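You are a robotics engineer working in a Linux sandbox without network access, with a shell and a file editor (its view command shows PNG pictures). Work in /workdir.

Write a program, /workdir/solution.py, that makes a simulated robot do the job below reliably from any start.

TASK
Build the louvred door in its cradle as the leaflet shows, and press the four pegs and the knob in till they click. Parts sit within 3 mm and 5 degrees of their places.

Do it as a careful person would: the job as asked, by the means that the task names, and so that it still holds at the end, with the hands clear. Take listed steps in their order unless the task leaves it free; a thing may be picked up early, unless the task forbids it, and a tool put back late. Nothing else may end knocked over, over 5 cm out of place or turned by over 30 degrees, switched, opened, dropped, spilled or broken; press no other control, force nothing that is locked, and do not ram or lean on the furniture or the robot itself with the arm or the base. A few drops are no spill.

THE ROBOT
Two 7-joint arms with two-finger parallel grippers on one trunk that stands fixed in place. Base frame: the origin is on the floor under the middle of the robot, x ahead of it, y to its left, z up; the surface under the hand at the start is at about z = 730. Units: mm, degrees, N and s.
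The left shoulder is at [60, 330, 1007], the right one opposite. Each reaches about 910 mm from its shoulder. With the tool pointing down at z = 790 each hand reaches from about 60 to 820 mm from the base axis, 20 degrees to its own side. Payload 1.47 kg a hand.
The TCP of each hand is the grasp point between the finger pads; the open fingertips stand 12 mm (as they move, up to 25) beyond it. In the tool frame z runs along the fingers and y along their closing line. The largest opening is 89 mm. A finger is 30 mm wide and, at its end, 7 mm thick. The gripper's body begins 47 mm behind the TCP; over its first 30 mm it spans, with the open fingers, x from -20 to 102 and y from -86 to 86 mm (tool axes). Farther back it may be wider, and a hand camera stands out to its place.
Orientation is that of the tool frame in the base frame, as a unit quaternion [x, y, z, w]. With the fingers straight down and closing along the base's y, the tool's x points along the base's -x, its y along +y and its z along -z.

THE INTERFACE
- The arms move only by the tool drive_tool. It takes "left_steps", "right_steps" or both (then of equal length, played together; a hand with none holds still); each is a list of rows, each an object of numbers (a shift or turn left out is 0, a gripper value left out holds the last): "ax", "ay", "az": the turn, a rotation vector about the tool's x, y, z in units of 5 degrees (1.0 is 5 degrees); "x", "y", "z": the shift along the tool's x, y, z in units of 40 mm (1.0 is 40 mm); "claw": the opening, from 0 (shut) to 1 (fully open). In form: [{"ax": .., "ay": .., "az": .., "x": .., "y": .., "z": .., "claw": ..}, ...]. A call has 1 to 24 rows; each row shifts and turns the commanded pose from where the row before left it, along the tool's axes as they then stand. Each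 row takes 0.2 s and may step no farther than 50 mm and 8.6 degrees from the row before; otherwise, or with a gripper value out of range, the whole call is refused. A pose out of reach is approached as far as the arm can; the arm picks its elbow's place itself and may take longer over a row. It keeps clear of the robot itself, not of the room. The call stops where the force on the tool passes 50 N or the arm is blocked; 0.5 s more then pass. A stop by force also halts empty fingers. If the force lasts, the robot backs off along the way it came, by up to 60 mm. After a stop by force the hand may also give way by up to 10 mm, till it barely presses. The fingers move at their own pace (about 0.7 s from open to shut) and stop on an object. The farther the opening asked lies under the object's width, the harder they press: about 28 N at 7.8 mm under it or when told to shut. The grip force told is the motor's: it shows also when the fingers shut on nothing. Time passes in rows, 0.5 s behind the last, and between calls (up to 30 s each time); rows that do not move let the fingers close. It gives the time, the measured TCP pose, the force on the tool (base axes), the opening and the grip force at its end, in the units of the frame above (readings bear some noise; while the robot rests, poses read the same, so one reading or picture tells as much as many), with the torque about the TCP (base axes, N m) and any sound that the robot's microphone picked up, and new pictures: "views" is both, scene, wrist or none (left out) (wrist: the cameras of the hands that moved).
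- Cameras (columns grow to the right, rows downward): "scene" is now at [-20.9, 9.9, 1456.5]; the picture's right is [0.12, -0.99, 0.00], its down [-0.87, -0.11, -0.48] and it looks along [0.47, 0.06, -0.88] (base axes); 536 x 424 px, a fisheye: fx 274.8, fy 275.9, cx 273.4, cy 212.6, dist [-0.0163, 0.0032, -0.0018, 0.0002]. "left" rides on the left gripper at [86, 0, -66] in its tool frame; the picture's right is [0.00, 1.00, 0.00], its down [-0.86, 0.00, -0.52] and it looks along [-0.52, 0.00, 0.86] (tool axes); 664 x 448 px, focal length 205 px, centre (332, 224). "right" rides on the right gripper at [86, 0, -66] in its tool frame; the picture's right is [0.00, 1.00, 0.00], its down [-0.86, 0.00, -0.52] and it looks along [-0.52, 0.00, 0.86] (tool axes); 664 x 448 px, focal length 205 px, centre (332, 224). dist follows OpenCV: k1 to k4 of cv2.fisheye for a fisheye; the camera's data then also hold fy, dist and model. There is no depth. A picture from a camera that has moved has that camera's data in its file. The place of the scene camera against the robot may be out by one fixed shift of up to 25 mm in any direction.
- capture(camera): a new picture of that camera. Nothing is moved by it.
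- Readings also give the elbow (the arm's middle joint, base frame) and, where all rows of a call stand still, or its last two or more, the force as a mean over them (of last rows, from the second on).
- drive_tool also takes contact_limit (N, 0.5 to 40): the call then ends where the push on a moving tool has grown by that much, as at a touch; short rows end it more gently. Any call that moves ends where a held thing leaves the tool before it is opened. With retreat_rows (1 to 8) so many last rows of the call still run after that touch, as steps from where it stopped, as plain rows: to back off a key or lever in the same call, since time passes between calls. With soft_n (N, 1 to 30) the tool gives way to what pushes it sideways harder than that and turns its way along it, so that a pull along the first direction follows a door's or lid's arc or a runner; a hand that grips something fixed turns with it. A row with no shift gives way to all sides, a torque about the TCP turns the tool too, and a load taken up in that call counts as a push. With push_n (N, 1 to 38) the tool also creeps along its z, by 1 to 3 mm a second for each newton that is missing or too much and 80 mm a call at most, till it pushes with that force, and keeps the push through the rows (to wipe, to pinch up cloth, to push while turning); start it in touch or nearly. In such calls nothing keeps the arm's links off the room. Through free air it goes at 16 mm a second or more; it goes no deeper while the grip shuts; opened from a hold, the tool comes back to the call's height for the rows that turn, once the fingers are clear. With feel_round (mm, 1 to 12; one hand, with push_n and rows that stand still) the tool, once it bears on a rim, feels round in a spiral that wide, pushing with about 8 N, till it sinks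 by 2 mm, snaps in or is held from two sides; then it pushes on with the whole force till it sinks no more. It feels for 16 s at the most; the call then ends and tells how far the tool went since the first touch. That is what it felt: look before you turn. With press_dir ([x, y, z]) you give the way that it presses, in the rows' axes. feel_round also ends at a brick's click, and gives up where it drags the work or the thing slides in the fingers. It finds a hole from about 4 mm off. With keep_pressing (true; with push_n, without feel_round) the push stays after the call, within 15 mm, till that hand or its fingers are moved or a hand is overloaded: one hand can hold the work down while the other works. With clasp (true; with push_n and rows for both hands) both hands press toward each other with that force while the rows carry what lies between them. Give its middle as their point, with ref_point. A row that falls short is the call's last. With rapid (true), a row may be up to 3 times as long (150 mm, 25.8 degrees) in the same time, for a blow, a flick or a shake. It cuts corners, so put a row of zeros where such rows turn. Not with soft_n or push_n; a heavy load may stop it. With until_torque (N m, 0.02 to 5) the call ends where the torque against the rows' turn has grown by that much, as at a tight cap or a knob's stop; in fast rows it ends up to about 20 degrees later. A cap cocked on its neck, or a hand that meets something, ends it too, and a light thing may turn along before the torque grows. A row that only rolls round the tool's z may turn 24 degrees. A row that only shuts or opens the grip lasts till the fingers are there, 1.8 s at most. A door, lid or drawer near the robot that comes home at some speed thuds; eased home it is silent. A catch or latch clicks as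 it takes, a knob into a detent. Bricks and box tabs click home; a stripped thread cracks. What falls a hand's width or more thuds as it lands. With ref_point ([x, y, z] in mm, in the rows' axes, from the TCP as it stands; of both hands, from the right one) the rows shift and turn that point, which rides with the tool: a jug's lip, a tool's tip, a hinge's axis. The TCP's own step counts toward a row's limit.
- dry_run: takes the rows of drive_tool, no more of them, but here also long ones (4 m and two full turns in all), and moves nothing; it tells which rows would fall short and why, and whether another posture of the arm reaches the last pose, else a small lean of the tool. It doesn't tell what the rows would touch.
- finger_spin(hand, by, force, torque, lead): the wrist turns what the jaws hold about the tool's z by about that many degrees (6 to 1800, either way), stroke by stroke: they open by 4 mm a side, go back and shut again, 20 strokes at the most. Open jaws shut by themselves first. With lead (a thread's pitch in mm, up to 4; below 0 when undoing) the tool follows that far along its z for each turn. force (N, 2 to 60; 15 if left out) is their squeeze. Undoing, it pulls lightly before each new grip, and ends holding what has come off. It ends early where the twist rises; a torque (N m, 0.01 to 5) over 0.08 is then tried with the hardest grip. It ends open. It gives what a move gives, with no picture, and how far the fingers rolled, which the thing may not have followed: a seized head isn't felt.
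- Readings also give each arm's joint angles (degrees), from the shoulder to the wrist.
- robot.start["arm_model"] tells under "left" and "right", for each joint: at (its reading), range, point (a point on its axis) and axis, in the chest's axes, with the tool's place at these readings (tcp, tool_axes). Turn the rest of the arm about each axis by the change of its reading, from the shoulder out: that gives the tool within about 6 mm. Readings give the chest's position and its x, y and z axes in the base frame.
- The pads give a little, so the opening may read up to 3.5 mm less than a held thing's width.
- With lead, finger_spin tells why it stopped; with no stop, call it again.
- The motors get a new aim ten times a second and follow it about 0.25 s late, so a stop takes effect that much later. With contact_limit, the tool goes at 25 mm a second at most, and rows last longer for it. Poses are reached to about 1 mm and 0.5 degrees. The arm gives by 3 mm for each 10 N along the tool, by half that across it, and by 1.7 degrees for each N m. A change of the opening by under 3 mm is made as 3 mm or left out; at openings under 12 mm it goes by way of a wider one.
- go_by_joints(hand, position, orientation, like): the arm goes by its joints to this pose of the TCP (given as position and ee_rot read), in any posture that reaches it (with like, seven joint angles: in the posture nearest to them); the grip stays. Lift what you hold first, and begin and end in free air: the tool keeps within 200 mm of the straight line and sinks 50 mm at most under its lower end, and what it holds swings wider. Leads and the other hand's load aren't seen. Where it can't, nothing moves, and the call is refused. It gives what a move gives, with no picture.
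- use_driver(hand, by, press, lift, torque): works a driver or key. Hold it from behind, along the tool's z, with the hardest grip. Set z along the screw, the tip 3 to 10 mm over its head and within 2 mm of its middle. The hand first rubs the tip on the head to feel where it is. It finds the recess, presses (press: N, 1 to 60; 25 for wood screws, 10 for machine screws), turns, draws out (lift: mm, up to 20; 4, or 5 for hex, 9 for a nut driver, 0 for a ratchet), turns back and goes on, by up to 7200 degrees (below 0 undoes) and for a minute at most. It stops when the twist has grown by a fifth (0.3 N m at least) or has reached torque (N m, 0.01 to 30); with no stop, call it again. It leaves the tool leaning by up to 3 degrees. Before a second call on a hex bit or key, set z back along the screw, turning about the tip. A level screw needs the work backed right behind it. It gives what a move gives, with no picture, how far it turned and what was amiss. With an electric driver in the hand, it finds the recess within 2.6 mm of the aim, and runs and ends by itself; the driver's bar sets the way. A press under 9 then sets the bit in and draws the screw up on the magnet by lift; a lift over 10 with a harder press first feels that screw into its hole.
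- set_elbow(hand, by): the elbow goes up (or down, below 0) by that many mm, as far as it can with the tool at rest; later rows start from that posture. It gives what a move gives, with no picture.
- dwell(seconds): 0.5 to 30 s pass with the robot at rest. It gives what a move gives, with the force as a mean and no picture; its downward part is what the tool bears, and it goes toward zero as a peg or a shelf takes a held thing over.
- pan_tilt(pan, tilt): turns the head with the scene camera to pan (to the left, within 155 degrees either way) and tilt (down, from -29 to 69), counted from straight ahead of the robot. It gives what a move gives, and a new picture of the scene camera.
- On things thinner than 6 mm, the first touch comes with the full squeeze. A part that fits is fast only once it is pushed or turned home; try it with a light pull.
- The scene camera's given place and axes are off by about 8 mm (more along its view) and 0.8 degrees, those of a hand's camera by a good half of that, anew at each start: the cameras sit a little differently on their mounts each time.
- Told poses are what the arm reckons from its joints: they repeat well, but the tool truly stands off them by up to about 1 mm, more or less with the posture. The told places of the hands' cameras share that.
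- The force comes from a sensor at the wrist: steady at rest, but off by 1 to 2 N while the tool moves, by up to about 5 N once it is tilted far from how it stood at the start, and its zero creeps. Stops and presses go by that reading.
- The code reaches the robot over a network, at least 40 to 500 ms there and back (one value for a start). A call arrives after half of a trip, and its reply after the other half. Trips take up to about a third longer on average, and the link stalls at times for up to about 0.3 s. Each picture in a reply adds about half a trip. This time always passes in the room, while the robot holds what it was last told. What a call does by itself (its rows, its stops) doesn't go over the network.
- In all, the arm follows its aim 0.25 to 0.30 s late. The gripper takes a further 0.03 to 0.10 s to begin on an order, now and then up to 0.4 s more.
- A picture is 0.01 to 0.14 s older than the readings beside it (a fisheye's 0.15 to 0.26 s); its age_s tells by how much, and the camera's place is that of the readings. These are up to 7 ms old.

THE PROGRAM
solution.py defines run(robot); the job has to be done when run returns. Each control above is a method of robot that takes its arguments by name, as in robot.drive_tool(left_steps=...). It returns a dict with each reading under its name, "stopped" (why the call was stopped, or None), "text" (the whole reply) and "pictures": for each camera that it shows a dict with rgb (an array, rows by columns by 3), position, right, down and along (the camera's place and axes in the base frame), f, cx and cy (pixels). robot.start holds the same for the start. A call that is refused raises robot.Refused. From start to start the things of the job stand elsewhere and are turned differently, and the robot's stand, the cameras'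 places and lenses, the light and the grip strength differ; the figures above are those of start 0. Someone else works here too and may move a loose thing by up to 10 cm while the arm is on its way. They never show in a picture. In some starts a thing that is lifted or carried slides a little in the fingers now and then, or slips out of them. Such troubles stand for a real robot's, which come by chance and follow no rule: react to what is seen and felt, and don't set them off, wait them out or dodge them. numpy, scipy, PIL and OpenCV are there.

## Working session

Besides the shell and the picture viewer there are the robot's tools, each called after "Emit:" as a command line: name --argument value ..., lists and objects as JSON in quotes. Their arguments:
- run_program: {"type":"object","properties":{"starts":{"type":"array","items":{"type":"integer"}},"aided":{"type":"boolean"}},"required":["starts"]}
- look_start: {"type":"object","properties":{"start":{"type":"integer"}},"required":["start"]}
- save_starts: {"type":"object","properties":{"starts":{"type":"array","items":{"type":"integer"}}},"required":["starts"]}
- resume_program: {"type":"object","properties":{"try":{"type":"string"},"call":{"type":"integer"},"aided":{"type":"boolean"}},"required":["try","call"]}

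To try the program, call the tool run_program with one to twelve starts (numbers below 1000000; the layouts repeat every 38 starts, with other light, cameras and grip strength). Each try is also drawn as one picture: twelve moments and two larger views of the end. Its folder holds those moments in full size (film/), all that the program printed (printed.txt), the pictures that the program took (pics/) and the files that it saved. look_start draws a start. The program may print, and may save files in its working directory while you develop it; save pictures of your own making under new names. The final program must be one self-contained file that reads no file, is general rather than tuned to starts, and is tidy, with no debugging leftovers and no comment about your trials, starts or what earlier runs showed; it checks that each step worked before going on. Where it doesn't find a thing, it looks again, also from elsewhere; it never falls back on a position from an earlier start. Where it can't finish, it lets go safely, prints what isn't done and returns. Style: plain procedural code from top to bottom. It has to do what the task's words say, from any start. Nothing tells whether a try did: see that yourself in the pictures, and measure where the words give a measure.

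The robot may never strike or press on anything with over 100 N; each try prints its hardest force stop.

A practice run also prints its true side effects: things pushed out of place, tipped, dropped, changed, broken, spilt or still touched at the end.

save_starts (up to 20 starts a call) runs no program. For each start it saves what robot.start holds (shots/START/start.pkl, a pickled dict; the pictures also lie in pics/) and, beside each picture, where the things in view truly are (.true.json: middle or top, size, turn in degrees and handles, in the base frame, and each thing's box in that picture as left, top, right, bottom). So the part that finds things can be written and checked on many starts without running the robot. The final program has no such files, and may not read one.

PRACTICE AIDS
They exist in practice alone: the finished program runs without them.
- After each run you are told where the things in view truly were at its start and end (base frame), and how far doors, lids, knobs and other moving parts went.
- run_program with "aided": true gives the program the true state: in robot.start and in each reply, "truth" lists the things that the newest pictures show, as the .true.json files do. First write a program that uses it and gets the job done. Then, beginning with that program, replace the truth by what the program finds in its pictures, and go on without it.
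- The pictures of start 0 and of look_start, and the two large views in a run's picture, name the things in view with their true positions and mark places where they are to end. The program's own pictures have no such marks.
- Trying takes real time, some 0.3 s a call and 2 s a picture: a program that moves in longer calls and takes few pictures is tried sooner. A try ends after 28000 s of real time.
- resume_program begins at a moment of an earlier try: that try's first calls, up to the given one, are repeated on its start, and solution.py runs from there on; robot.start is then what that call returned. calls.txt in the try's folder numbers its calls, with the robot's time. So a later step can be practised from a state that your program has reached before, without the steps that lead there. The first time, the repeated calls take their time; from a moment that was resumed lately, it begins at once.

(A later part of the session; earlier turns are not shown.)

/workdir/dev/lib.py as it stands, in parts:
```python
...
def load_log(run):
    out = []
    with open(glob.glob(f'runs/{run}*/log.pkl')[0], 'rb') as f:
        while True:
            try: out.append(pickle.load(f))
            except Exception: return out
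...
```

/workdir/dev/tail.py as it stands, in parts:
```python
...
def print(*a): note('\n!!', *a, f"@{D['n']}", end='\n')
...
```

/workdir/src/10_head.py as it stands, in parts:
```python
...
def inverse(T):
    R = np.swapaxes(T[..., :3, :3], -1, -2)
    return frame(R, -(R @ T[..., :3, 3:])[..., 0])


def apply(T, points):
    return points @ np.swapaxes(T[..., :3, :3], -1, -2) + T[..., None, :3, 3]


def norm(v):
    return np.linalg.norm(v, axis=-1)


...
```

Emit:
run_program --starts '[0,1,2,3,4,5,8,9]' --aided true

```text
start 0: the program ran to its end; ended at 799 s after 505 calls; force stops 0; side effects: door upper is still touched; picture: runs/022_start0/film.png
truly, at the start (base frame, mm): hinge stile middle [377.0, 256.0, 763.0], turned -80.0 degrees; knob stile middle [310.0, 244.0, 763.0], turned -80.0 degrees; tenoned rail middle [390.0, -70.0, 820.0], turned -90.0 degrees; tenoned rail middle [401.0, -232.0, 814.0], turned -127.0 degrees; louvre slat middle [482.0, -51.0, 808.0], turned -87.0 degrees; louvre slat middle [485.0, -111.0, 808.0], turned -87.0 degrees; louvre slat middle [488.0, -171.0, 808.0], turned -87.0 degrees; louvre slat middle [552.0, -48.0, 808.0], turned -87.0 degrees; louvre slat middle [555.0, -108.0, 808.0], turned -87.0 degrees; louvre slat middle [558.0, -168.0, 808.0], turned -87.0 degrees; louvre slat middle [622.0, -45.0, 808.0], turned -87.0 degrees; louvre slat middle [625.0, -105.0, 808.0], turned -87.0 degrees; louvre slat middle [628.0, -165.0, 808.0], turned -87.0 degrees; walnut peg middle [276.0, -133.0, 736.0], turned -87.0 degrees; walnut peg middle [279.0, -60.0, 736.0], turned -83.0 degrees; walnut peg middle [320.0, -110.0, 759.0], turned 90.0 degrees
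truly, at the end (base frame, mm): hinge stile middle [495.0, 210.0, 797.0], turned -90.0 degrees; knob stile middle [299.0, -476.0, 1116.0], turned -60.0 degrees; tenoned rail middle [495.0, 360.0, 874.0], turned 91.0 degrees; tenoned rail middle [495.0, 60.0, 874.0], turned -90.0 degrees; louvre slat middle [495.0, 323.0, 868.0], turned -55.0 degrees; louvre slat middle [495.0, 238.0, 868.0], turned -55.0 degrees; louvre slat middle [495.0, 154.0, 868.0], turned -55.0 degrees; louvre slat middle [495.0, 294.0, 868.0], turned -55.0 degrees; louvre slat middle [495.0, 210.0, 868.0], turned -55.0 degrees; louvre slat middle [495.0, 127.0, 868.0], turned -55.0 degrees; louvre slat middle [495.0, 266.0, 868.0], turned -55.0 degrees; louvre slat middle [495.0, 183.0, 868.0], turned -55.0 degrees; louvre slat middle [495.0, 98.0, 868.0], turned -55.0 degrees; walnut peg middle [276.0, -133.0, 736.0], turned -87.0 degrees; walnut peg middle [279.0, -60.0, 736.0], turned -83.0 degrees; walnut peg middle [320.0, -110.0, 759.0], turned 90.0 degrees

start 1: the program ran to its end; ended at 716 s after 419 calls; force stops 0; side effects: door upper is still touched; picture: runs/022_start1/film.png
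truly, at the start (base frame, mm): hinge stile middle [482.0, 220.0, 763.0], turned -82.0 degrees; knob stile middle [415.0, 211.0, 763.0], turned -82.0 degrees; tenoned rail middle [490.0, -120.0, 820.0], turned -90.0 degrees; tenoned rail middle [490.0, -200.0, 820.0], turned -90.0 degrees; louvre slat middle [580.0, -105.0, 808.0], turned -90.0 degrees; louvre slat middle [580.0, -165.0, 808.0], turned -90.0 degrees; louvre slat middle [580.0, -225.0, 808.0], turned -90.0 degrees; louvre slat middle [650.0, -105.0, 808.0], turned -90.0 degrees; louvre slat middle [650.0, -165.0, 808.0], turned -90.0 degrees; louvre slat middle [650.0, -225.0, 808.0], turned -90.0 degrees; louvre slat middle [720.0, -105.0, 808.0], turned -90.0 degrees; louvre slat middle [720.0, -165.0, 808.0], turned -90.0 degrees; louvre slat middle [720.0, -225.0, 808.0], turned -90.0 degrees; walnut peg middle [420.0, -84.0, 759.0], turned 90.0 degrees; walnut peg middle [513.0, -49.0, 736.0], turned -42.0 degrees; walnut peg middle [476.0, -281.0, 736.0], turned 137.0 degrees
truly, at the end (base frame, mm): hinge stile middle [595.0, 161.0, 797.0], turned -90.0 degrees; knob stile middle [301.0, 480.0, 1120.0], turned -120.0 degrees; tenoned rail middle [594.0, 311.0, 874.0], turned -90.0 degrees; tenoned rail middle [595.0, 11.0, 874.0], turned -90.0 degrees; louvre slat middle [595.0, 273.0, 868.0], turned 125.0 degrees; louvre slat middle [595.0, 189.0, 868.0], turned 125.0 degrees; louvre slat middle [595.0, 105.0, 868.0], turned -55.0 degrees; louvre slat middle [594.0, 245.0, 868.0], turned -55.0 degrees; louvre slat middle [595.0, 161.0, 868.0], turned -55.0 degrees; louvre slat middle [595.0, 77.0, 868.0], turned -55.0 degrees; louvre slat middle [595.0, 217.0, 868.0], turned -55.0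 degrees; louvre slat middle [595.0, 133.0, 868.0], turned -55.0 degrees; louvre slat middle [595.0, 49.0, 868.0], turned -55.0 degrees; walnut peg middle [476.0, -281.0, 736.0], turned 137.0 degrees; walnut peg middle [507.0, -267.0, 736.0], turned 153.0 degrees; white knob middle [420.0, -236.0, 766.0], turned 90.0 degrees

start 2: the program ran to its end; ended at 532 s after 365 calls; force stops 0; side effects: door slat4 is still touched; picture: runs/022_start2/film.png
truly, at the start (base frame, mm): hinge stile middle [326.0, 221.0, 763.0], turned -99.0 degrees; knob stile middle [258.0, 232.0, 763.0], turned -99.0 degrees; tenoned rail middle [340.0, -120.0, 820.0], turned -90.0 degrees; tenoned rail middle [340.0, -200.0, 820.0], turned -90.0 degrees; louvre slat middle [428.0, -113.0, 808.0], turned -86.0 degrees; louvre slat middle [433.0, -172.0, 808.0], turned -86.0 degrees; louvre slat middle [437.0, -232.0, 808.0], turned -86.0 degrees; louvre slat middle [498.0, -107.0, 808.0], turned -86.0 degrees; louvre slat middle [503.0, -167.0, 808.0], turned -86.0 degrees; louvre slat middle [507.0, -227.0, 808.0], turned -86.0 degrees; louvre slat middle [568.0, -102.0, 808.0], turned -86.0 degrees; louvre slat middle [573.0, -162.0, 808.0], turned -86.0 degrees; louvre slat middle [577.0, -222.0, 808.0], turned -86.0 degrees; walnut peg middle [226.0, -175.0, 736.0], turned -114.0 degrees; walnut peg middle [270.0, -122.0, 759.0], turned 90.0 degrees; walnut peg middle [270.0, -160.0, 759.0], turned 90.0 degrees
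truly, at the end (base frame, mm): hinge stile middle [445.0, 160.0, 797.0], turned -90.0 degrees; knob stile middle [258.0, 232.0, 763.0], turned -99.0 degrees; tenoned rail middle [445.0, 310.0, 874.0], turned 89.0 degrees; tenoned rail middle [445.0, 10.0, 874.0], turned -90.0 degrees; louvre slat middle [445.0, 272.0, 868.0], turned -55.0 degrees; louvre slat middle [433.0, -172.0, 808.0], turned -86.0 degrees; louvre slat middle [437.0, -232.0, 808.0], turned -86.0 degrees; louvre slat middle [300.0, -477.0, 1105.0], turned 31.0 degrees; louvre slat middle [503.0, -167.0, 808.0], turned -86.0 degrees; louvre slat middle [507.0, -227.0, 808.0], turned -86.0 degrees; louvre slat middle [568.0, -102.0, 808.0], turned -86.0 degrees; louvre slat middle [573.0, -162.0, 808.0], turned -86.0 degrees; louvre slat middle [577.0, -222.0, 808.0], turned -86.0 degrees; walnut peg middle [226.0, -175.0, 736.0], turned -114.0 degrees; walnut peg middle [270.0, -122.0, 759.0], turned 90.0 degrees; walnut peg middle [270.0, -160.0, 759.0], turned 90.0 degrees

start 3: the program ran to its end; ended at 498 s after 365 calls; force stops 0; side effects: door slat5 is still touched; picture: runs/022_start3/film.png
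truly, at the start (base frame, mm): hinge stile middle [312.0, 210.0, 763.0], turned -86.0 degrees; knob stile middle [245.0, 205.0, 763.0], turned -86.0 degrees; tenoned rail middle [340.0, -120.0, 820.0], turned -90.0 degrees; tenoned rail middle [340.0, -200.0, 820.0], turned -90.0 degrees; louvre slat middle [442.0, -132.0, 808.0], turned -92.0 degrees; louvre slat middle [440.0, -192.0, 808.0], turned -92.0 degrees; louvre slat middle [438.0, -252.0, 808.0], turned -92.0 degrees; louvre slat middle [512.0, -135.0, 808.0], turned -92.0 degrees; louvre slat middle [510.0, -195.0, 808.0], turned -92.0 degrees; louvre slat middle [508.0, -255.0, 808.0], turned -92.0 degrees; louvre slat middle [582.0, -137.0, 808.0], turned -92.0 degrees; louvre slat middle [580.0, -197.0, 808.0], turned -92.0 degrees; louvre slat middle [578.0, -257.0, 808.0], turned -92.0 degrees; walnut peg middle [228.0, -251.0, 736.0], turned 78.0 degrees; walnut peg middle [378.0, -79.0, 736.0], turned -99.0 degrees; walnut peg middle [273.0, -273.0, 736.0], turned 170.0 degrees
truly, at the end (base frame, mm): hinge stile middle [445.0, 161.0, 797.0], turned -90.0 degrees; knob stile middle [245.0, 205.0, 763.0], turned -86.0 degrees; tenoned rail middle [445.0, 311.0, 874.0], turned 91.0 degrees; tenoned rail middle [445.0, 11.0, 874.0], turned -90.0 degrees; louvre slat middle [445.0, 273.0, 868.0], turned -55.0 degrees; louvre slat middle [445.0, 189.0, 868.0], turned -55.0 degrees; louvre slat middle [438.0, -252.0, 808.0], turned -92.0 degrees; louvre slat middle [445.0, 245.0, 868.0], turned -55.0 degrees; louvre slat middle [295.0, -472.0, 1062.0], turned -60.0 degrees; louvre slat middle [508.0, -255.0, 808.0], turned -92.0 degrees; louvre slat middle [445.0, 217.0, 868.0], turned -55.0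 degrees; louvre slat middle [580.0, -197.0, 808.0], turned -92.0 degrees; louvre slat middle [578.0, -257.0, 808.0], turned -92.0 degrees; walnut peg middle [228.0, -251.0, 736.0], turned 78.0 degrees; walnut peg middle [378.0, -79.0, 736.0], turned -99.0 degrees; walnut peg middle [273.0, -273.0, 736.0], turned 170.0 degrees

start 4: the program ran to its end; ended at 826 s after 600 calls; force stops 0; side effects: door slat6 is still touched; picture: runs/022_start4/film.png
truly, at the start (base frame, mm): hinge stile middle [335.0, 323.0, 763.0], turned -95.0 degrees; knob stile middle [267.0, 329.0, 763.0], turned -95.0 degrees; tenoned rail middle [340.0, 30.0, 820.0], turned -90.0 degrees; tenoned rail middle [340.0, -50.0, 820.0], turned -90.0 degrees; louvre slat middle [417.0, 22.0, 808.0], turned -92.0 degrees; louvre slat middle [415.0, -38.0, 808.0], turned -92.0 degrees; louvre slat middle [413.0, -98.0, 808.0], turned -92.0 degrees; louvre slat middle [487.0, 19.0, 808.0], turned -92.0 degrees; louvre slat middle [485.0, -41.0, 808.0], turned -92.0 degrees; louvre slat middle [483.0, -101.0, 808.0], turned -92.0 degrees; louvre slat middle [557.0, 17.0, 808.0], turned -92.0 degrees; louvre slat middle [555.0, -43.0, 808.0], turned -92.0 degrees; louvre slat middle [553.0, -103.0, 808.0], turned -92.0 degrees; walnut peg middle [228.0, 4.0, 736.0], turned -111.0 degrees; walnut peg middle [237.0, 83.0, 736.0], turned -147.0 degrees; walnut peg middle [317.0, -133.0, 736.0], turned 164.0 degrees
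truly, at the end (base frame, mm): hinge stile middle [446.0, 311.0, 797.0], turned -90.0 degrees; knob stile middle [267.0, 329.0, 763.0], turned -95.0 degrees; tenoned rail middle [446.0, 461.0, 874.0], turned 89.0 degrees; tenoned rail middle [446.0, 161.0, 874.0], turned -91.0 degrees; louvre slat middle [446.0, 423.0, 868.0], turned -55.0 degrees; louvre slat middle [445.0, 339.0, 868.0], turned 125.0 degrees; louvre slat middle [445.0, 255.0, 868.0], turned 125.0 degrees; louvre slat middle [446.0, 395.0, 868.0], turned -55.0 degrees; louvre slat middle [446.0, 311.0, 868.0], turned -55.0 degrees; louvre slat middle [288.0, 458.0, 1055.0], turned 60.0 degrees; louvre slat middle [446.0, 367.0, 868.0], turned -55.0 degrees; louvre slat middle [445.0, 283.0, 868.0], turned -55.0 degrees; louvre slat middle [554.0, -103.0, 808.0], turned -92.0 degrees; walnut peg middle [228.0, 4.0, 736.0], turned -111.0 degrees; walnut peg middle [237.0, 83.0, 736.0], turned -147.0 degrees; walnut peg middle [317.0, -133.0, 736.0], turned 164.0 degrees

start 5: the program ran to its end; ended at 468 s after 345 calls; force stops 0; side effects: door slat4 is still touched; picture: runs/022_start5/film.png
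truly, at the start (base frame, mm): hinge stile middle [431.0, 260.0, 763.0], turned -95.0 degrees; knob stile middle [363.0, 266.0, 763.0], turned -95.0 degrees; tenoned rail middle [440.0, -20.0, 820.0], turned -90.0 degrees; tenoned rail middle [440.0, -100.0, 820.0], turned -90.0 degrees; louvre slat middle [530.0, -5.0, 808.0], turned -90.0 degrees; louvre slat middle [530.0, -65.0, 808.0], turned -90.0 degrees; louvre slat middle [530.0, -125.0, 808.0], turned -90.0 degrees; louvre slat middle [600.0, -5.0, 808.0], turned -90.0 degrees; louvre slat middle [600.0, -65.0, 808.0], turned -90.0 degrees; louvre slat middle [600.0, -125.0, 808.0], turned -90.0 degrees; louvre slat middle [670.0, -5.0, 808.0], turned -90.0 degrees; louvre slat middle [670.0, -65.0, 808.0], turned -90.0 degrees; louvre slat middle [670.0, -125.0, 808.0], turned -90.0 degrees; walnut peg middle [479.0, 5.0, 736.0], turned -93.0 degrees; walnut peg middle [370.0, -22.0, 759.0], turned 90.0 degrees; walnut peg middle [370.0, -60.0, 759.0], turned 90.0 degrees
truly, at the end (base frame, mm): hinge stile middle [560.0, 270.0, 797.0], turned -94.0 degrees; knob stile middle [363.0, 266.0, 763.0], turned -95.0 degrees; tenoned rail middle [570.0, 420.0, 874.0], turned -94.0 degrees; tenoned rail middle [534.0, 118.0, 853.0], turned -94.0 degrees; louvre slat middle [548.0, 403.0, 872.0], turned -59.0 degrees; louvre slat middle [530.0, -65.0, 808.0], turned -90.0 degrees; louvre slat middle [530.0, -125.0, 808.0], turned -90.0 degrees; louvre slat middle [307.0, 492.0, 1062.0], turned -120.0 degrees; louvre slat middle [600.0, -65.0, 808.0], turned -90.0 degrees; louvre slat middle [600.0, -125.0, 808.0], turned -90.0 degrees; louvre slat middle [670.0, -5.0, 808.0], turned -90.0 degrees; louvre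 slat middle [670.0, -65.0, 808.0], turned -90.0 degrees; louvre slat middle [670.0, -125.0, 808.0], turned -90.0 degrees; walnut peg middle [398.0, 59.0, 761.0], turned 103.0 degrees; white knob middle [403.0, -52.0, 772.0], turned 90.0 degrees; green stain bottle middle [360.0, -497.0, 770.0], turned -90.0 degrees

start 8: the program ran to its end; ended at 607 s after 449 calls; force stops 0; side effects: door slat3 is still touched; picture: runs/022_start8/film.png
truly, at the start (base frame, mm): hinge stile middle [331.0, 203.0, 763.0], turned -96.0 degrees; knob stile middle [263.0, 210.0, 763.0], turned -96.0 degrees; tenoned rail middle [340.0, -120.0, 820.0], turned -90.0 degrees; tenoned rail middle [340.0, -200.0, 820.0], turned -90.0 degrees; louvre slat middle [422.0, -145.0, 808.0], turned -82.0 degrees; louvre slat middle [431.0, -204.0, 808.0], turned -82.0 degrees; louvre slat middle [439.0, -264.0, 808.0], turned -82.0 degrees; louvre slat middle [491.0, -135.0, 808.0], turned -82.0 degrees; louvre slat middle [500.0, -194.0, 808.0], turned -82.0 degrees; louvre slat middle [508.0, -254.0, 808.0], turned -82.0 degrees; louvre slat middle [561.0, -125.0, 808.0], turned -82.0 degrees; louvre slat middle [569.0, -185.0, 808.0], turned -82.0 degrees; louvre slat middle [578.0, -244.0, 808.0], turned -82.0 degrees; walnut peg middle [219.0, -144.0, 736.0], turned 37.0 degrees; walnut peg middle [232.0, -219.0, 736.0], turned -88.0 degrees; walnut peg middle [273.0, -286.0, 736.0], turned -167.0 degrees
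truly, at the end (base frame, mm): hinge stile middle [445.0, 160.0, 797.0], turned -90.0 degrees; knob stile middle [263.0, 210.0, 763.0], turned -96.0 degrees; tenoned rail middle [445.0, 310.0, 874.0], turned 90.0 degrees; tenoned rail middle [445.0, 10.0, 874.0], turned -90.0 degrees; louvre slat middle [304.0, 226.0, 744.0], turned 176.0 degrees; louvre slat middle [445.0, 216.0, 868.0], turned -55.0 degrees; louvre slat middle [294.0, -470.0, 1063.0], turned -60.0 degrees; louvre slat middle [445.0, 272.0, 868.0], turned -55.0 degrees; louvre slat middle [445.0, 188.0, 868.0], turned -55.0 degrees; louvre slat middle [508.0, -254.0, 808.0], turned -82.0 degrees; louvre slat middle [445.0, 244.0, 868.0], turned -55.0 degrees; louvre slat middle [445.0, 160.0, 868.0], turned -55.0 degrees; louvre slat middle [578.0, -244.0, 808.0], turned -82.0 degrees; walnut peg middle [219.0, -144.0, 736.0], turned 37.0 degrees; walnut peg middle [232.0, -219.0, 736.0], turned -88.0 degrees; walnut peg middle [273.0, -286.0, 736.0], turned -167.0 degrees

start 9: the program ran to its end; ended at 400 s after 314 calls; force stops 0; side effects: door slat4 is still touched; picture: runs/022_start9/film.png
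truly, at the start (base frame, mm): hinge stile middle [363.0, 242.0, 763.0], turned -87.0 degrees; knob stile middle [295.0, 238.0, 763.0], turned -87.0 degrees; tenoned rail middle [390.0, -20.0, 820.0], turned -90.0 degrees; tenoned rail middle [390.0, -100.0, 820.0], turned -90.0 degrees; louvre slat middle [486.0, -16.0, 808.0], turned -90.0 degrees; louvre slat middle [486.0, -76.0, 808.0], turned -90.0 degrees; louvre slat middle [486.0, -136.0, 808.0], turned -90.0 degrees; louvre slat middle [556.0, -17.0, 808.0], turned -90.0 degrees; louvre slat middle [556.0, -77.0, 808.0], turned -90.0 degrees; louvre slat middle [556.0, -137.0, 808.0], turned -90.0 degrees; louvre slat middle [626.0, -17.0, 808.0], turned -90.0 degrees; louvre slat middle [626.0, -77.0, 808.0], turned -90.0 degrees; louvre slat middle [626.0, -137.0, 808.0], turned -90.0 degrees; walnut peg middle [431.0, -35.0, 736.0], turned 25.0 degrees; walnut peg middle [285.0, -17.0, 736.0], turned 92.0 degrees; walnut peg middle [387.0, -186.0, 736.0], turned 66.0 degrees
truly, at the end (base frame, mm): hinge stile middle [495.0, 260.0, 797.0], turned -90.0 degrees; knob stile middle [295.0, 238.0, 763.0], turned -87.0 degrees; tenoned rail middle [495.0, 410.0, 874.0], turned -90.0 degrees; tenoned rail middle [495.0, 110.0, 874.0], turned -91.0 degrees; louvre slat middle [495.0, 372.0, 868.0], turned -55.0 degrees; louvre slat middle [486.0, -76.0, 808.0], turned -90.0 degrees; louvre slat middle [486.0, -136.0, 808.0], turned -90.0 degrees; louvre slat middle [307.0, 491.0, 1061.0], turned -120.0 degrees; louvre slat middle [556.0, -77.0, 808.0], turned -90.0 degrees; louvre slat middle [556.0, -137.0, 808.0], turned -90.0 degrees; louvre slat middle [627.0, -17.0, 808.0], turned -90.0 degrees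; louvre slat middle [626.0, -77.0, 808.0], turned -90.0 degrees; louvre slat middle [626.0, -137.0, 808.0], turned -90.0 degrees; walnut peg middle [431.0, -35.0, 736.0], turned 25.0 degrees; walnut peg middle [285.0, -17.0, 736.0], turned 92.0 degrees; walnut peg middle [387.0, -186.0, 736.0], turned 66.0 degrees
```

```bash
cd /workdir; for s in 0 1 2 5; do echo "== $s"; cat runs/022_start$s/out.txt | cut -c1-420; done
```

```text
== 0
survey t=57 cpu=20 cradle(494.8 210.2) peg:2
0 hinge s@35 | R c5 w28 t15>15 d1.4 m84@39 g28.0 T(0.9 1.3 6.5)(0.4 -0.3 0.0) SLID(-0.2 -0.2 1.7)@57 T(0.6 0.7 6.3)(0.2 -0.1 0.0) SLID(-0.2 -0.2 1.9)@65 T(0.4 2.7 6.1)(0.6 0.3 0.0) SLID(-0.2 -0.1 1.5)@70 T(0.1 -1.4 5.8)(0.2 0.0 -0.0) SLID(-0.2 -0.1 1.7)@78 T(1.1 0.4 -0.0)(-0.1 0.3 -0.0) T(0.2 0.6 6.0)(0.2 -0.3 -0.1) SLID(-0.2 -0.2 1.8)@93 T(1.0 -0.6 -0.0)(0.1 -0.2 -0.2) T(-0.6 1.7 -0.3)(-0.0 -0.2 -0.2) T(0.9 2.1 5.7)
!! hinge stile: the hinge stile would not go in @140
short3@143 survey t=286 cpu=15 cradle(494.5 211.9) peg:3
0 hinge s@185 | R c5 w28 t15>15 d1.1 m80@189 g28.0 T(0.3 0.8 6.0)(0.2 0.3 0.0) SLID(-0.2 -0.2 1.8)@207 T(0.2 0.4 1.0)(0.1 -0.1 0.0) T(0.8 2.2 6.1)(0.0 -0.4 0.0) SLID(-0.3 -0.2 2.1)@223 T(0.2 -1.3 12.0)(-0.2 0.3 0.0) p-1.1 m88@229 t=362
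1 rail@229 | L c6 w40 t15>15 d1.4 m73@234 g40.0 T(0.2 -0.1 15.3) p-2.6 m59@252 t=404
2 rail@252 | L c4 w40 t15>15 d1.9 m73@256 g40.0 T(-0.2 0.1 15.2) p-0.9 m54@276 t=444
3 slat@276 | L c5 w6 t0>0 d1.5 m78@280 g6.0 T(0.5 -0.0 3.7) T(-0.1 0.3 11.6) p-1.1 m80@304 t=485
4 slat@304 | L c5 w6 t0>0 d2.0 m81@308 g6.0 T(0.4 0.2 10.9) p-0.3 m83@327 t=523
5 slat@327 | L c6 w6 t15>15 d1.6 m75@330 g6.0 T(-0.1 -0.1 10.9) p-1.6 m68@349 t=556
6 slat@349 | L c5 w6 t0>0 d2.1 m76@353 g6.0 T(0.3 0.5 11.3) p-0.6 m76@370 t=588
7 slat@370 | L c5 w6 t15>15 d2.0 m69@374 g6.0 T(-0.3 0.0 11.0) p-0.5 m73@394 t=626
8 slat@394 | L c7 w6 t15>15 d3.1 m72@397 g6.0 h(-1.2 1.0 -1.6) T(0.5 -0.9 10.9) p0.8 m79@413 t=656
9 slat@413 | L c5 w6 t15>15 d1.7 m63@417 g6.0 T(-0.1 0.2 10.7) p-0.2 m75@436 t=691
10 slat@436 | R c6 w6 t0>0 d2.1 m81@441 g6.0 T(-0.1 0.0 11.6) p-1.5 m81@459 t=729
11 slat@459 | R c8 w6 t15>15 d1.7 m79@463 g6.0 T(1.2 -0.2 3.4) T(-0.4 -1.6 11.1) p1.5 m86@489 t=772
12 knob st@489 | R c5 w28 t15>15 d0.6 m92@493 g28.0 
!! knob stile: the hinge stile is not where it was @503

!! Not done: knob stile, peg, peg, peg, peg, knob @503
end t=799 real=1526 cpu=59 looks=108
== 1
survey t=58 cpu=18 cradle(594.7 160.9) peg:2
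0 hinge s@35 | L c5 w28 t0>0 d1.3 m68@39 g28.1 T(0.0 -0.3 12.0)(0.1 0.2 0.2) p-0.4 m62@59 t=114
1 rail@59 | L c6 w28 t0>0 d2.3 m63@63 g28.1 T(0.0 -0.3 14.6) p-2.2 m61@80 t=153
2 rail@80 | L c5 w40 t15>15 d2.3 m65@84 g40.0 T(-0.3 -0.1 15.0) p-1.2 m49@101 t=187
3 slat@101 | L c6 w6 t15>15 d1.6 m86@105 g6.1 T(0.2 -0.3 11.1) p-0.5 m60@122 t=224
4 slat@122 | L c8 w30 t15>15 d1.7 m86@126 g29.9 T(-0.8 0.5 11.7) p-2.0 m74@146 t=262
5 slat@146 | L c8 w30 t30>30 d0.7 m77@150 g29.9 T(-0.0 0.2 11.4) p-1.1 m73@169 t=299
6 slat@169 | R c11 w30 t15>15 d1.8 m65@173 g29.9 T(0.3 -0.2 11.4) p-0.2 m83@192 t=342
7 slat@192 | R c8 w30 t15>15 d2.7 m73@196 g29.9 T(1.8 -0.2 4.2) T(0.3 -0.1 6.6) p-0.9 m75@222 t=389
8 slat@222 | R c7 w30 t15>15 d2.9 m75@226 g29.9 SLID(-2.6 3.7 1.4)@232 T(0.6 0.7 6.5) short5@245 p-2.2 m76@246 t=424
9 slat@246 | R c6 w30 t15>15 d2.3 m66@250 g29.9 T(0.1 0.1 3.3) T(1.0 0.0 4.2) T(1.4 0.2 3.6) SLID(-0.1 -1.2 -3.1)@279 T(1.9 -1.6 1.3) T(1.6 -0.2 2.0) T(-1.2 0.3 10.7) p-2.4 m75@297 t=500
10 slat@297 | R c7 w30 t15>15 d3.3 m84@301 g29.9 SLID(0.7 -0.0 -1.1)@307 SLID(-1.3 1.9 1.7)@310 T(1.3 -0.1 5.2) T(-0.7 0.2 11.7) p-2.0 m72@325 t=543
11 slat@325 | R c12 w6 t15>15 d1.7 m81@329 g6.1 T(-0.4 -0.7 10.3) p-0.6 m68@348 t=581
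12 knob st@348 | L c5 w28 t0>0 d0.7 m86@352 g28.1 
!! knob stile: the hinge stile is not where it was @361
survey t=681 cpu=10 cradle(594.9 160.9) peg:2
12 knob st@405 | L c5 w28 t1>0 d1.1 m86@409 g28.1 
!! knob stile: the hinge stile is not where it was @418

!! Not done: knob stile, peg, peg, peg, peg, knob @418
end t=716 real=1306 cpu=49 looks=97
== 2
survey t=54 cpu=18 cradle(444.6 159.9) peg:2
0 hinge s@35 | R c4 w28 t0>0 d1.3 m76@39 g27.9 T(0.1 -0.3 12.3)(0.2 -0.2 -0.2) p-1.7 m75@59 t=106
1 rail@59 | L c6 w40 t0>0 d2.1 m85@64 g39.9 T(-0.2 0.5 15.8) p-2.2 m61@84 t=147
2 rail@84 | L c4 w40 t15>15 d2.4 m70@88 g39.9 T(0.1 -0.4 14.3) p-2.6 m55@107 t=181
3 slat@107 | L c5 w6 t0>0 d1.8 m70@111 g6.1 SLID(-8.3 6.4 -8.8)@117 SLID(-0.1 -2.2 4.2)@122 T(-0.2 0.1 5.5) T(0.1 0.5 5.7) T(-0.1 1.3 5.8) T(-0.3 -1.4 6.1) T(1.0 -0.7 5.9) T(-1.2 0.4 5.8) SLID(-3.1 -1.6 6.7)@159 T(0.9 -0.8 4.3) T(-0.8 2.0 6.3) T(1.5 1.5 6.4) T(-1.0 -1.0 4.8) T(0.3 2.5 11.2) p-1.3 m79@196 t=294
4 slat@196 | L c5 w6 t0>0 d0.7 m81@199 g6.1 SLID(4.9 3.3 -13.6)@205 SLID(-0.4 3.4 9.4)@208 SLID(2.2 6.0 -8.1)@210 T(-0.1 0.4 10.2) | L c4 w6 t0>0 d2.2 m35@220 
!! slat: the slat was missed @224
survey t=394 cpu=12 cradle(444.5 159.7) peg:1
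4 slat@264 | R c11 w30 t73>45 d2.6 m58@268 g30.0 s34@278 T(1.0 0.9 3.9) s42@288 T(1.1 0.3 3.9) T(1.0 0.9 3.7) T(2.0 -0.2 4.1) T(2.2 0.9 4.2) T(-0.5 0.8 2.2) s35@319 T(1.7 -1.1 2.4) s15@327 T(0.4 2.2 2.0) SLID(0.2 -2.3 -4.3)@335 T(1.8 1.8 1.4) s34@340 T(-0.1 0.1 3.1) s35@348 T(0.8 1.6 1.7) s19@356 T(1.0 -3.2 0.4) 
!! slat: the slat would not go in @362

!! Not done: slat, slat, slat, slat, slat, slat, slat, slat, knob stile, peg, peg, peg, peg, knob @362
end t=532 real=982 cpu=46 looks=74
== 5
survey t=51 cpu=19 cradle(546.0 260.3) peg:3
0 hinge s@36 | L c5 w28 t0>0 d1.2 m73@40 g27.9 T(-0.1 0.9 6.2)(0.4 -0.4 -0.1) T(0.2 -0.7 12.5)(-0.5 0.4 0.0) p-0.5 m70@67 t=109
1 rail@67 | L c5 w40 t15>15 d4.0 m62@71 g39.9 h(-1.5 0.4 -1.3) h(-0.6 1.3 1.0) T(-0.2 0.7 3.1) T(1.0 -0.2 13.3) p-2.6 m58@96 t=152
2 rail@96 | L c4 w40 t15>15 d1.5 m81@100 g39.9 s37@108 s22@110 T(1.6 -0.0 -1.1) s18@116 T(0.9 -0.2 -0.9) s18@124 T(0.5 1.7 -0.0) s25@129 T(1.1 -2.3 -0.3) s25@137 T(0.2 -0.2 0.6) s23@145 T(-0.6 -0.2 1.6) s25@150 T(0.9 -2.1 0.6) s24@158 T(-0.4 1.4 0.6) s25@164 T(1.2 1.3 -0.0) s25@170 T(-1.3 -1.6 14.5) p6.2 m31@179 t=246
3 slat@179 | L c5 w6 t0>0 d1.2 m78@183 g6.0 T(1.9 -3.7 9.5) short21@202 
!! slat: the hand was held up @202
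survey t=334 cpu=16 cradle(546.7 260.0) slat:8 peg:3
3 slat@241 | L c6 w6 t0>0 d1.0 m81@246 g6.0 short5@256 T(-5.5 -0.0 0.8) short3@264 T(-5.2 -0.5 0.4) short3@272 SLID(-0.2 0.2 -0.3)@273 T(-5.1 2.4 0.3) short3@280 T(-2.1 -0.4 0.2) T(0.7 0.7 0.4) short4@296 T(-0.8 -0.4 3.9) T(-1.2 -1.9 4.0) T(-1.6 2.7 3.4) T(-1.2 1.2 3.6) T(-1.3 -2.1 3.2) T(-0.3 5.1 5.9) T(-0.4 -2.3 0.6) 
!! slat: the slat would not go in @343

!! Not done: slat, slat, slat, slat, slat, slat, slat, slat, slat, knob stile, peg, peg, peg, peg, knob @343
end t=468 real=971 cpu=49 looks=69
```

```bash
cd /workdir; for s in 3 4 8 9; do echo "== $s"; cat runs/022_start$s/out.txt | grep -E "SLID|!!|short|T.*T" | cut -c1-330; done; cat runs/022*/ctl.txt | python -c "
import sys,numpy as np,collections
d=collections.defaultdict(list)
for l in sys.stdin:
    k,h,z,a,b,r=l.split(); z=float(z); d[k,0 if z>6 else 1 if z>4.2 else 2 if z>3 else 3].append((float(a),float(b),float(r)))
for k in sorted(d): print(k,len(d[k]),np.sqrt(np.mean(np.array(d[k])**2,0)).round(2))"
```

```text
== 3
7 slat@185 | R c6 w6 t0>0 d2.7 m60@189 g6.1 SLID(-3.3 1.2 -4.2)@198 T(0.3 0.5 3.0) T(0.3 -0.5 3.2) T(-0.1 1.9 2.9) T(1.1 -1.5 3.1) T(1.3 -0.2 3.1) T(-0.3 -0.2 2.9) T(0.6 -2.2 2.6) T(-1.0 1.9 3.0) T(0.9 1.8 4.0) T(-0.2 -1.6 4.6) T(0.7 3.0 4.7) T(1.1 -3.1 4.8) 
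!! slat: the slat would not go in @278
SLID(-3.2 -0.3 -2.9)@281 T(-0.4 0.1 4.5) T(0.3 0.7 4.4) T(-0.6 1.7 4.5) T(-1.1 -0.8 4.0) T(0.8 -0.0 4.3) T(-1.5 0.1 3.8) T(0.8 -1.6 3.8) T(-1.2 1.9 3.8) T(0.9 1.7 4.2) T(-1.6 -1.5 3.8) T(-0.2 2.8 4.2) T(-0.5 -3.1 3.1) 
!! slat: the slat would not go in @363
!! Not done: slat, slat, slat, slat, slat, knob stile, peg, peg, peg, peg, knob @363
== 4
0 hinge s@35 | R c6 w28 t15>15 d1.4 m78@39 g27.9 T(0.3 0.4 6.8)(0.7 0.2 0.0) SLID(-0.1 -0.2 1.4)@57 T(0.0 0.5 12.4)(0.1 0.1 0.0) p-1.1 m82@65 t=110
1 rail@65 | L c6 w40 t0>0 d1.6 m86@70 g40.1 T(-0.4 0.1 3.5) T(-0.5 -0.2 14.6) p-2.2 m56@97 t=156
3 slat@121 | L c4 w6 t0>0 d1.7 m82@125 g6.1 SLID(-5.8 4.1 -2.8)@131 h(-1.2 1.0 0.8) T(0.8 -0.2 4.9) T(-0.4 -0.5 4.8) T(1.1 1.6 4.4) T(0.2 -0.7 4.3) T(1.6 0.3 4.0) T(-0.8 -0.5 4.2) T(1.1 -1.9 4.4) T(-0.8 1.1 4.1) T(1.4 2.2 4.1) T(-1.2 -1.9 10.8) p-1.1 m72@209 t=294
5 slat@230 | L c4 w6 t0>0 d0.9 m78@233 g6.1 SLID(-3.9 13.3 -0.5)@239 h(0.3 -0.2 1.4) h(0.8 1.4 -0.4) T(-0.6 -0.2 10.5) p0.3 m71@249 t=350
6 slat@249 | L c4 w6 t0>0 d1.9 m76@253 g6.1 SLID(-6.6 4.4 -4.3)@259 T(0.2 -0.2 3.6) SLID(0.9 2.4 -0.2)@271 T(-0.3 0.4 6.1) T(-0.2 0.5 5.6) T(-0.1 -1.1 5.7) T(1.2 0.7 5.5) T(-0.9 0.4 5.4) T(0.5 -1.3 5.1) T(-1.8 1.8 5.4) T(0.7 1.4 5.9) T(-1.0 -1.6 5.8) T(-0.6 2.5 6.2) T(0.1 -3.3 5.6) 
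!! slat: the slat would not go in @344
T(-0.6 -0.5 5.6) T(-0.3 -0.2 6.0) T(-1.0 1.8 6.3) T(-0.6 -1.3 6.1) T(0.3 0.2 6.5) survey t=571 cpu=13 cradle(445.7 309.9) 
10 slat@507 | L c5 w6 t15>15 d2.9 m75@511 g6.1 T(0.8 -0.5 -1.2) T(0.6 -0.8 -0.9) T(0.5 1.5 -0.7) T(0.2 -1.7 -1.1) T(2.0 -0.4 -0.6) T(0.3 0.1 -0.8) T(2.4 -2.0 -0.8) SLID(-6.5 5.4 -4.7)@563 T(-0.8 1.0 4.3) T(1.9 1.6 4.0) T(-1.3 -1.1 3.6) T(0.6 3.0 3.9) T(-0.2 -3.5 4.3) 
!! slat: the slat would not go in @598
!! Not done: slat, slat, knob stile, peg, peg, peg, peg, knob @598
== 8
0 hinge s@35 | R c4 w28 t0>0 d1.2 m79@39 g27.9 T(-0.3 0.6 7.1)(0.2 -0.1 0.0) SLID(0.2 0.0 -1.5)@58 T(-0.0 0.5 12.2)(0.1 -0.1 0.1) p-0.7 m80@67 t=109
3 slat@112 | L c5 w6 t0>0 d2.3 m75@116 g6.0 SLID(2.0 7.5 -15.1)@122 T(-0.1 -0.4 6.8) <heard: thud> m24@136 
!! slat: the slat is not in its seat @136
3 slat@175 | L c6 w6 t0>0 d1.8 m80@180 g6.0 h(1.8 -1.2 0.8) T(0.1 -0.8 0.9) h(-1.9 1.2 -0.8) T(-0.3 -0.5 11.5) p-0.7 m79@208 t=320
5 slat@230 | L c5 w6 t15>15 d3.8 m66@234 g6.0 T(-0.4 -0.1 1.9) T(0.7 0.2 1.1) T(0.9 0.9 2.1) T(0.7 -1.5 2.0) T(1.3 -0.3 2.1) SLID(-1.3 1.3 -2.9)@282 T(-1.3 0.8 11.5) p0.1 m65@291 t=420
6 slat@291 | L c6 w6 t15>15 d3.4 m67@294 g6.0 T(0.3 -0.6 2.1) T(0.4 -1.2 2.1) SLID(-1.9 9.6 -4.0)@321 T(-0.5 1.3 11.2) p2.1 m61@329 t=463
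7 slat@329 | R c6 w6 t0>0 d1.4 m80@333 g6.0 T(0.9 0.2 3.1) T(0.3 0.4 9.8) p-1.0 m82@356 t=500
8 slat@356 | R c5 w6 t0>0 d3.3 m75@360 g6.0 SLID(-4.3 1.7 -3.5)@369 T(0.4 -0.0 3.2) T(0.0 -0.1 2.8) T(0.7 1.8 2.1) T(0.4 -1.8 2.8) T(0.9 0.4 3.1) T(-0.9 -0.1 3.0) T(1.4 -2.2 2.9) T(-0.7 1.5 2.7) T(1.9 0.9 2.9) T(-0.5 -1.4 2.9) SLID(2.1 -1.3 1.5)@432 T(0.5 3.5 0.7) T(0.2 -2.7 0.4) 
!! slat: the slat would not go in @447
!! Not done: slat, slat, slat, slat, knob stile, peg, peg, peg, peg, knob @447
== 9
3 slat@96 | L c5 w6 t0>0 d0.7 m75@100 g5.9 T(0.7 -0.1 3.7) T(0.1 0.3 10.5) p-1.6 m67@127 t=202
4 slat@127 | L c5 w6 t0>0 d2.0 m71@130 g5.9 SLID(1.6 2.7 -12.5)@136 T(-0.4 0.3 0.7) T(0.2 0.0 0.6) T(0.4 2.2 1.1) T(0.7 -1.6 0.9) T(1.4 0.1 0.6) T(-0.4 -0.3 1.2) T(0.7 -1.5 0.3) T(-1.1 1.9 0.2) T(1.0 2.1 1.5) T(-1.0 -0.8 1.2) T(0.6 3.5 2.5) T(0.6 -3.4 0.3) 
!! slat: the slat would not go in @221
T(0.2 -1.0 1.1) T(-0.6 -0.1 1.3) T(-0.6 1.6 0.5) T(-0.0 -1.5 1.5) T(0.7 0.2 0.7) T(-2.2 0.0 0.8) T(-0.0 -2.1 1.3) T(-1.7 1.3 0.7) T(0.6 2.6 0.8) T(-2.5 -1.3 1.6) T(-0.9 3.7 0.3) T(0.1 -2.9 1.7) 
!! slat: the slat would not go in @311
!! Not done: slat, slat, slat, slat, slat, slat, slat, slat, knob stile, peg, peg, peg, peg, knob @311
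('hing', 0) 26 [0.6  0.53 0.32]
('hing', 1) 21 [0.62 0.51 0.31]
('hing', 2) 30 [0.81 0.64 0.38]
('hing', 3) 41 [0.7  0.49 0.35]
('rail', 0) 29 [1.02 0.06 0.37]
('rail', 1) 25 [0.72 0.06 0.35]
('rail', 2) 13 [0.65 0.06 0.37]
('rail', 3) 30 [0.72 0.06 0.32]
('slat', 0) 198 [1.22 0.05 0.39]
('slat', 1) 179 [0.77 0.05 0.36]
('slat', 2) 133 [0.72 0.06 0.39]
('slat', 3) 203 [0.74 0.05 0.38]
```

```bash
cd /workdir; cat > dev/slides.py <<'E'
exec(open('dev/lib.py').read())
NM={'slat':'louvre slat','rail':'tenoned rail','peg':'walnut peg','knob':'white knob'}
for run in sys.argv[1:]:
    L=load_log(run); last=None; out=[]
    for e in L:
        h=[t for t in e['things'] if 'grip' in t]
        if not h or not e['truth']: last=None; continue
        p=h[0]; c=[t for t in e['truth'] if t['name']==NM.get(p['kind'],p['kind'])]
        if not c: continue
        t=min(c,key=lambda t:norm(t['centre']-p['pose'][:3,3])); loc=apply(inverse(e['told']),np.array([t['centre']],float))[0]
        if last is None: ref=p['gripped'][:3,3]; last=ref
        if norm(loc-last)>2.6: out.append(f"{p['kind'][:4]}@{e['n']} {(loc-ref).round(1)} t{t['tilt']}")
        last=loc
    print(run,out)
E
python dev/slides.py 022_start{0,1,2,3,4,5,8,9}
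```

```text
022_start0 []
022_start1 ['slat@183 [-0.7 -2.1 -0.4] t1', 'slat@202 [ 2.3  1.8 -0.4] t0', 'slat@307 [ 2.7  1.9 -0.3] t0']
022_start2 []
022_start3 ['slat@259 [-3.5 -0.  -1.3] t4']
022_start4 ['slat@239 [ 0.3  0.1 11.6] t0', 'slat@271 [-0.6  0.2  2.9] t2', 'slat@450 [4.2 0.5 1.3] t0']
022_start5 ['rail@106 [-5.8  0.2 23.2] t0', 'rail@110 [-15.    0.7  21.3] t8', 'rail@116 [-17.6   0.2  21.1] t10', 'slat@189 [ 3.   0.4 10.5] t5']
022_start8 []
022_start9 []
```

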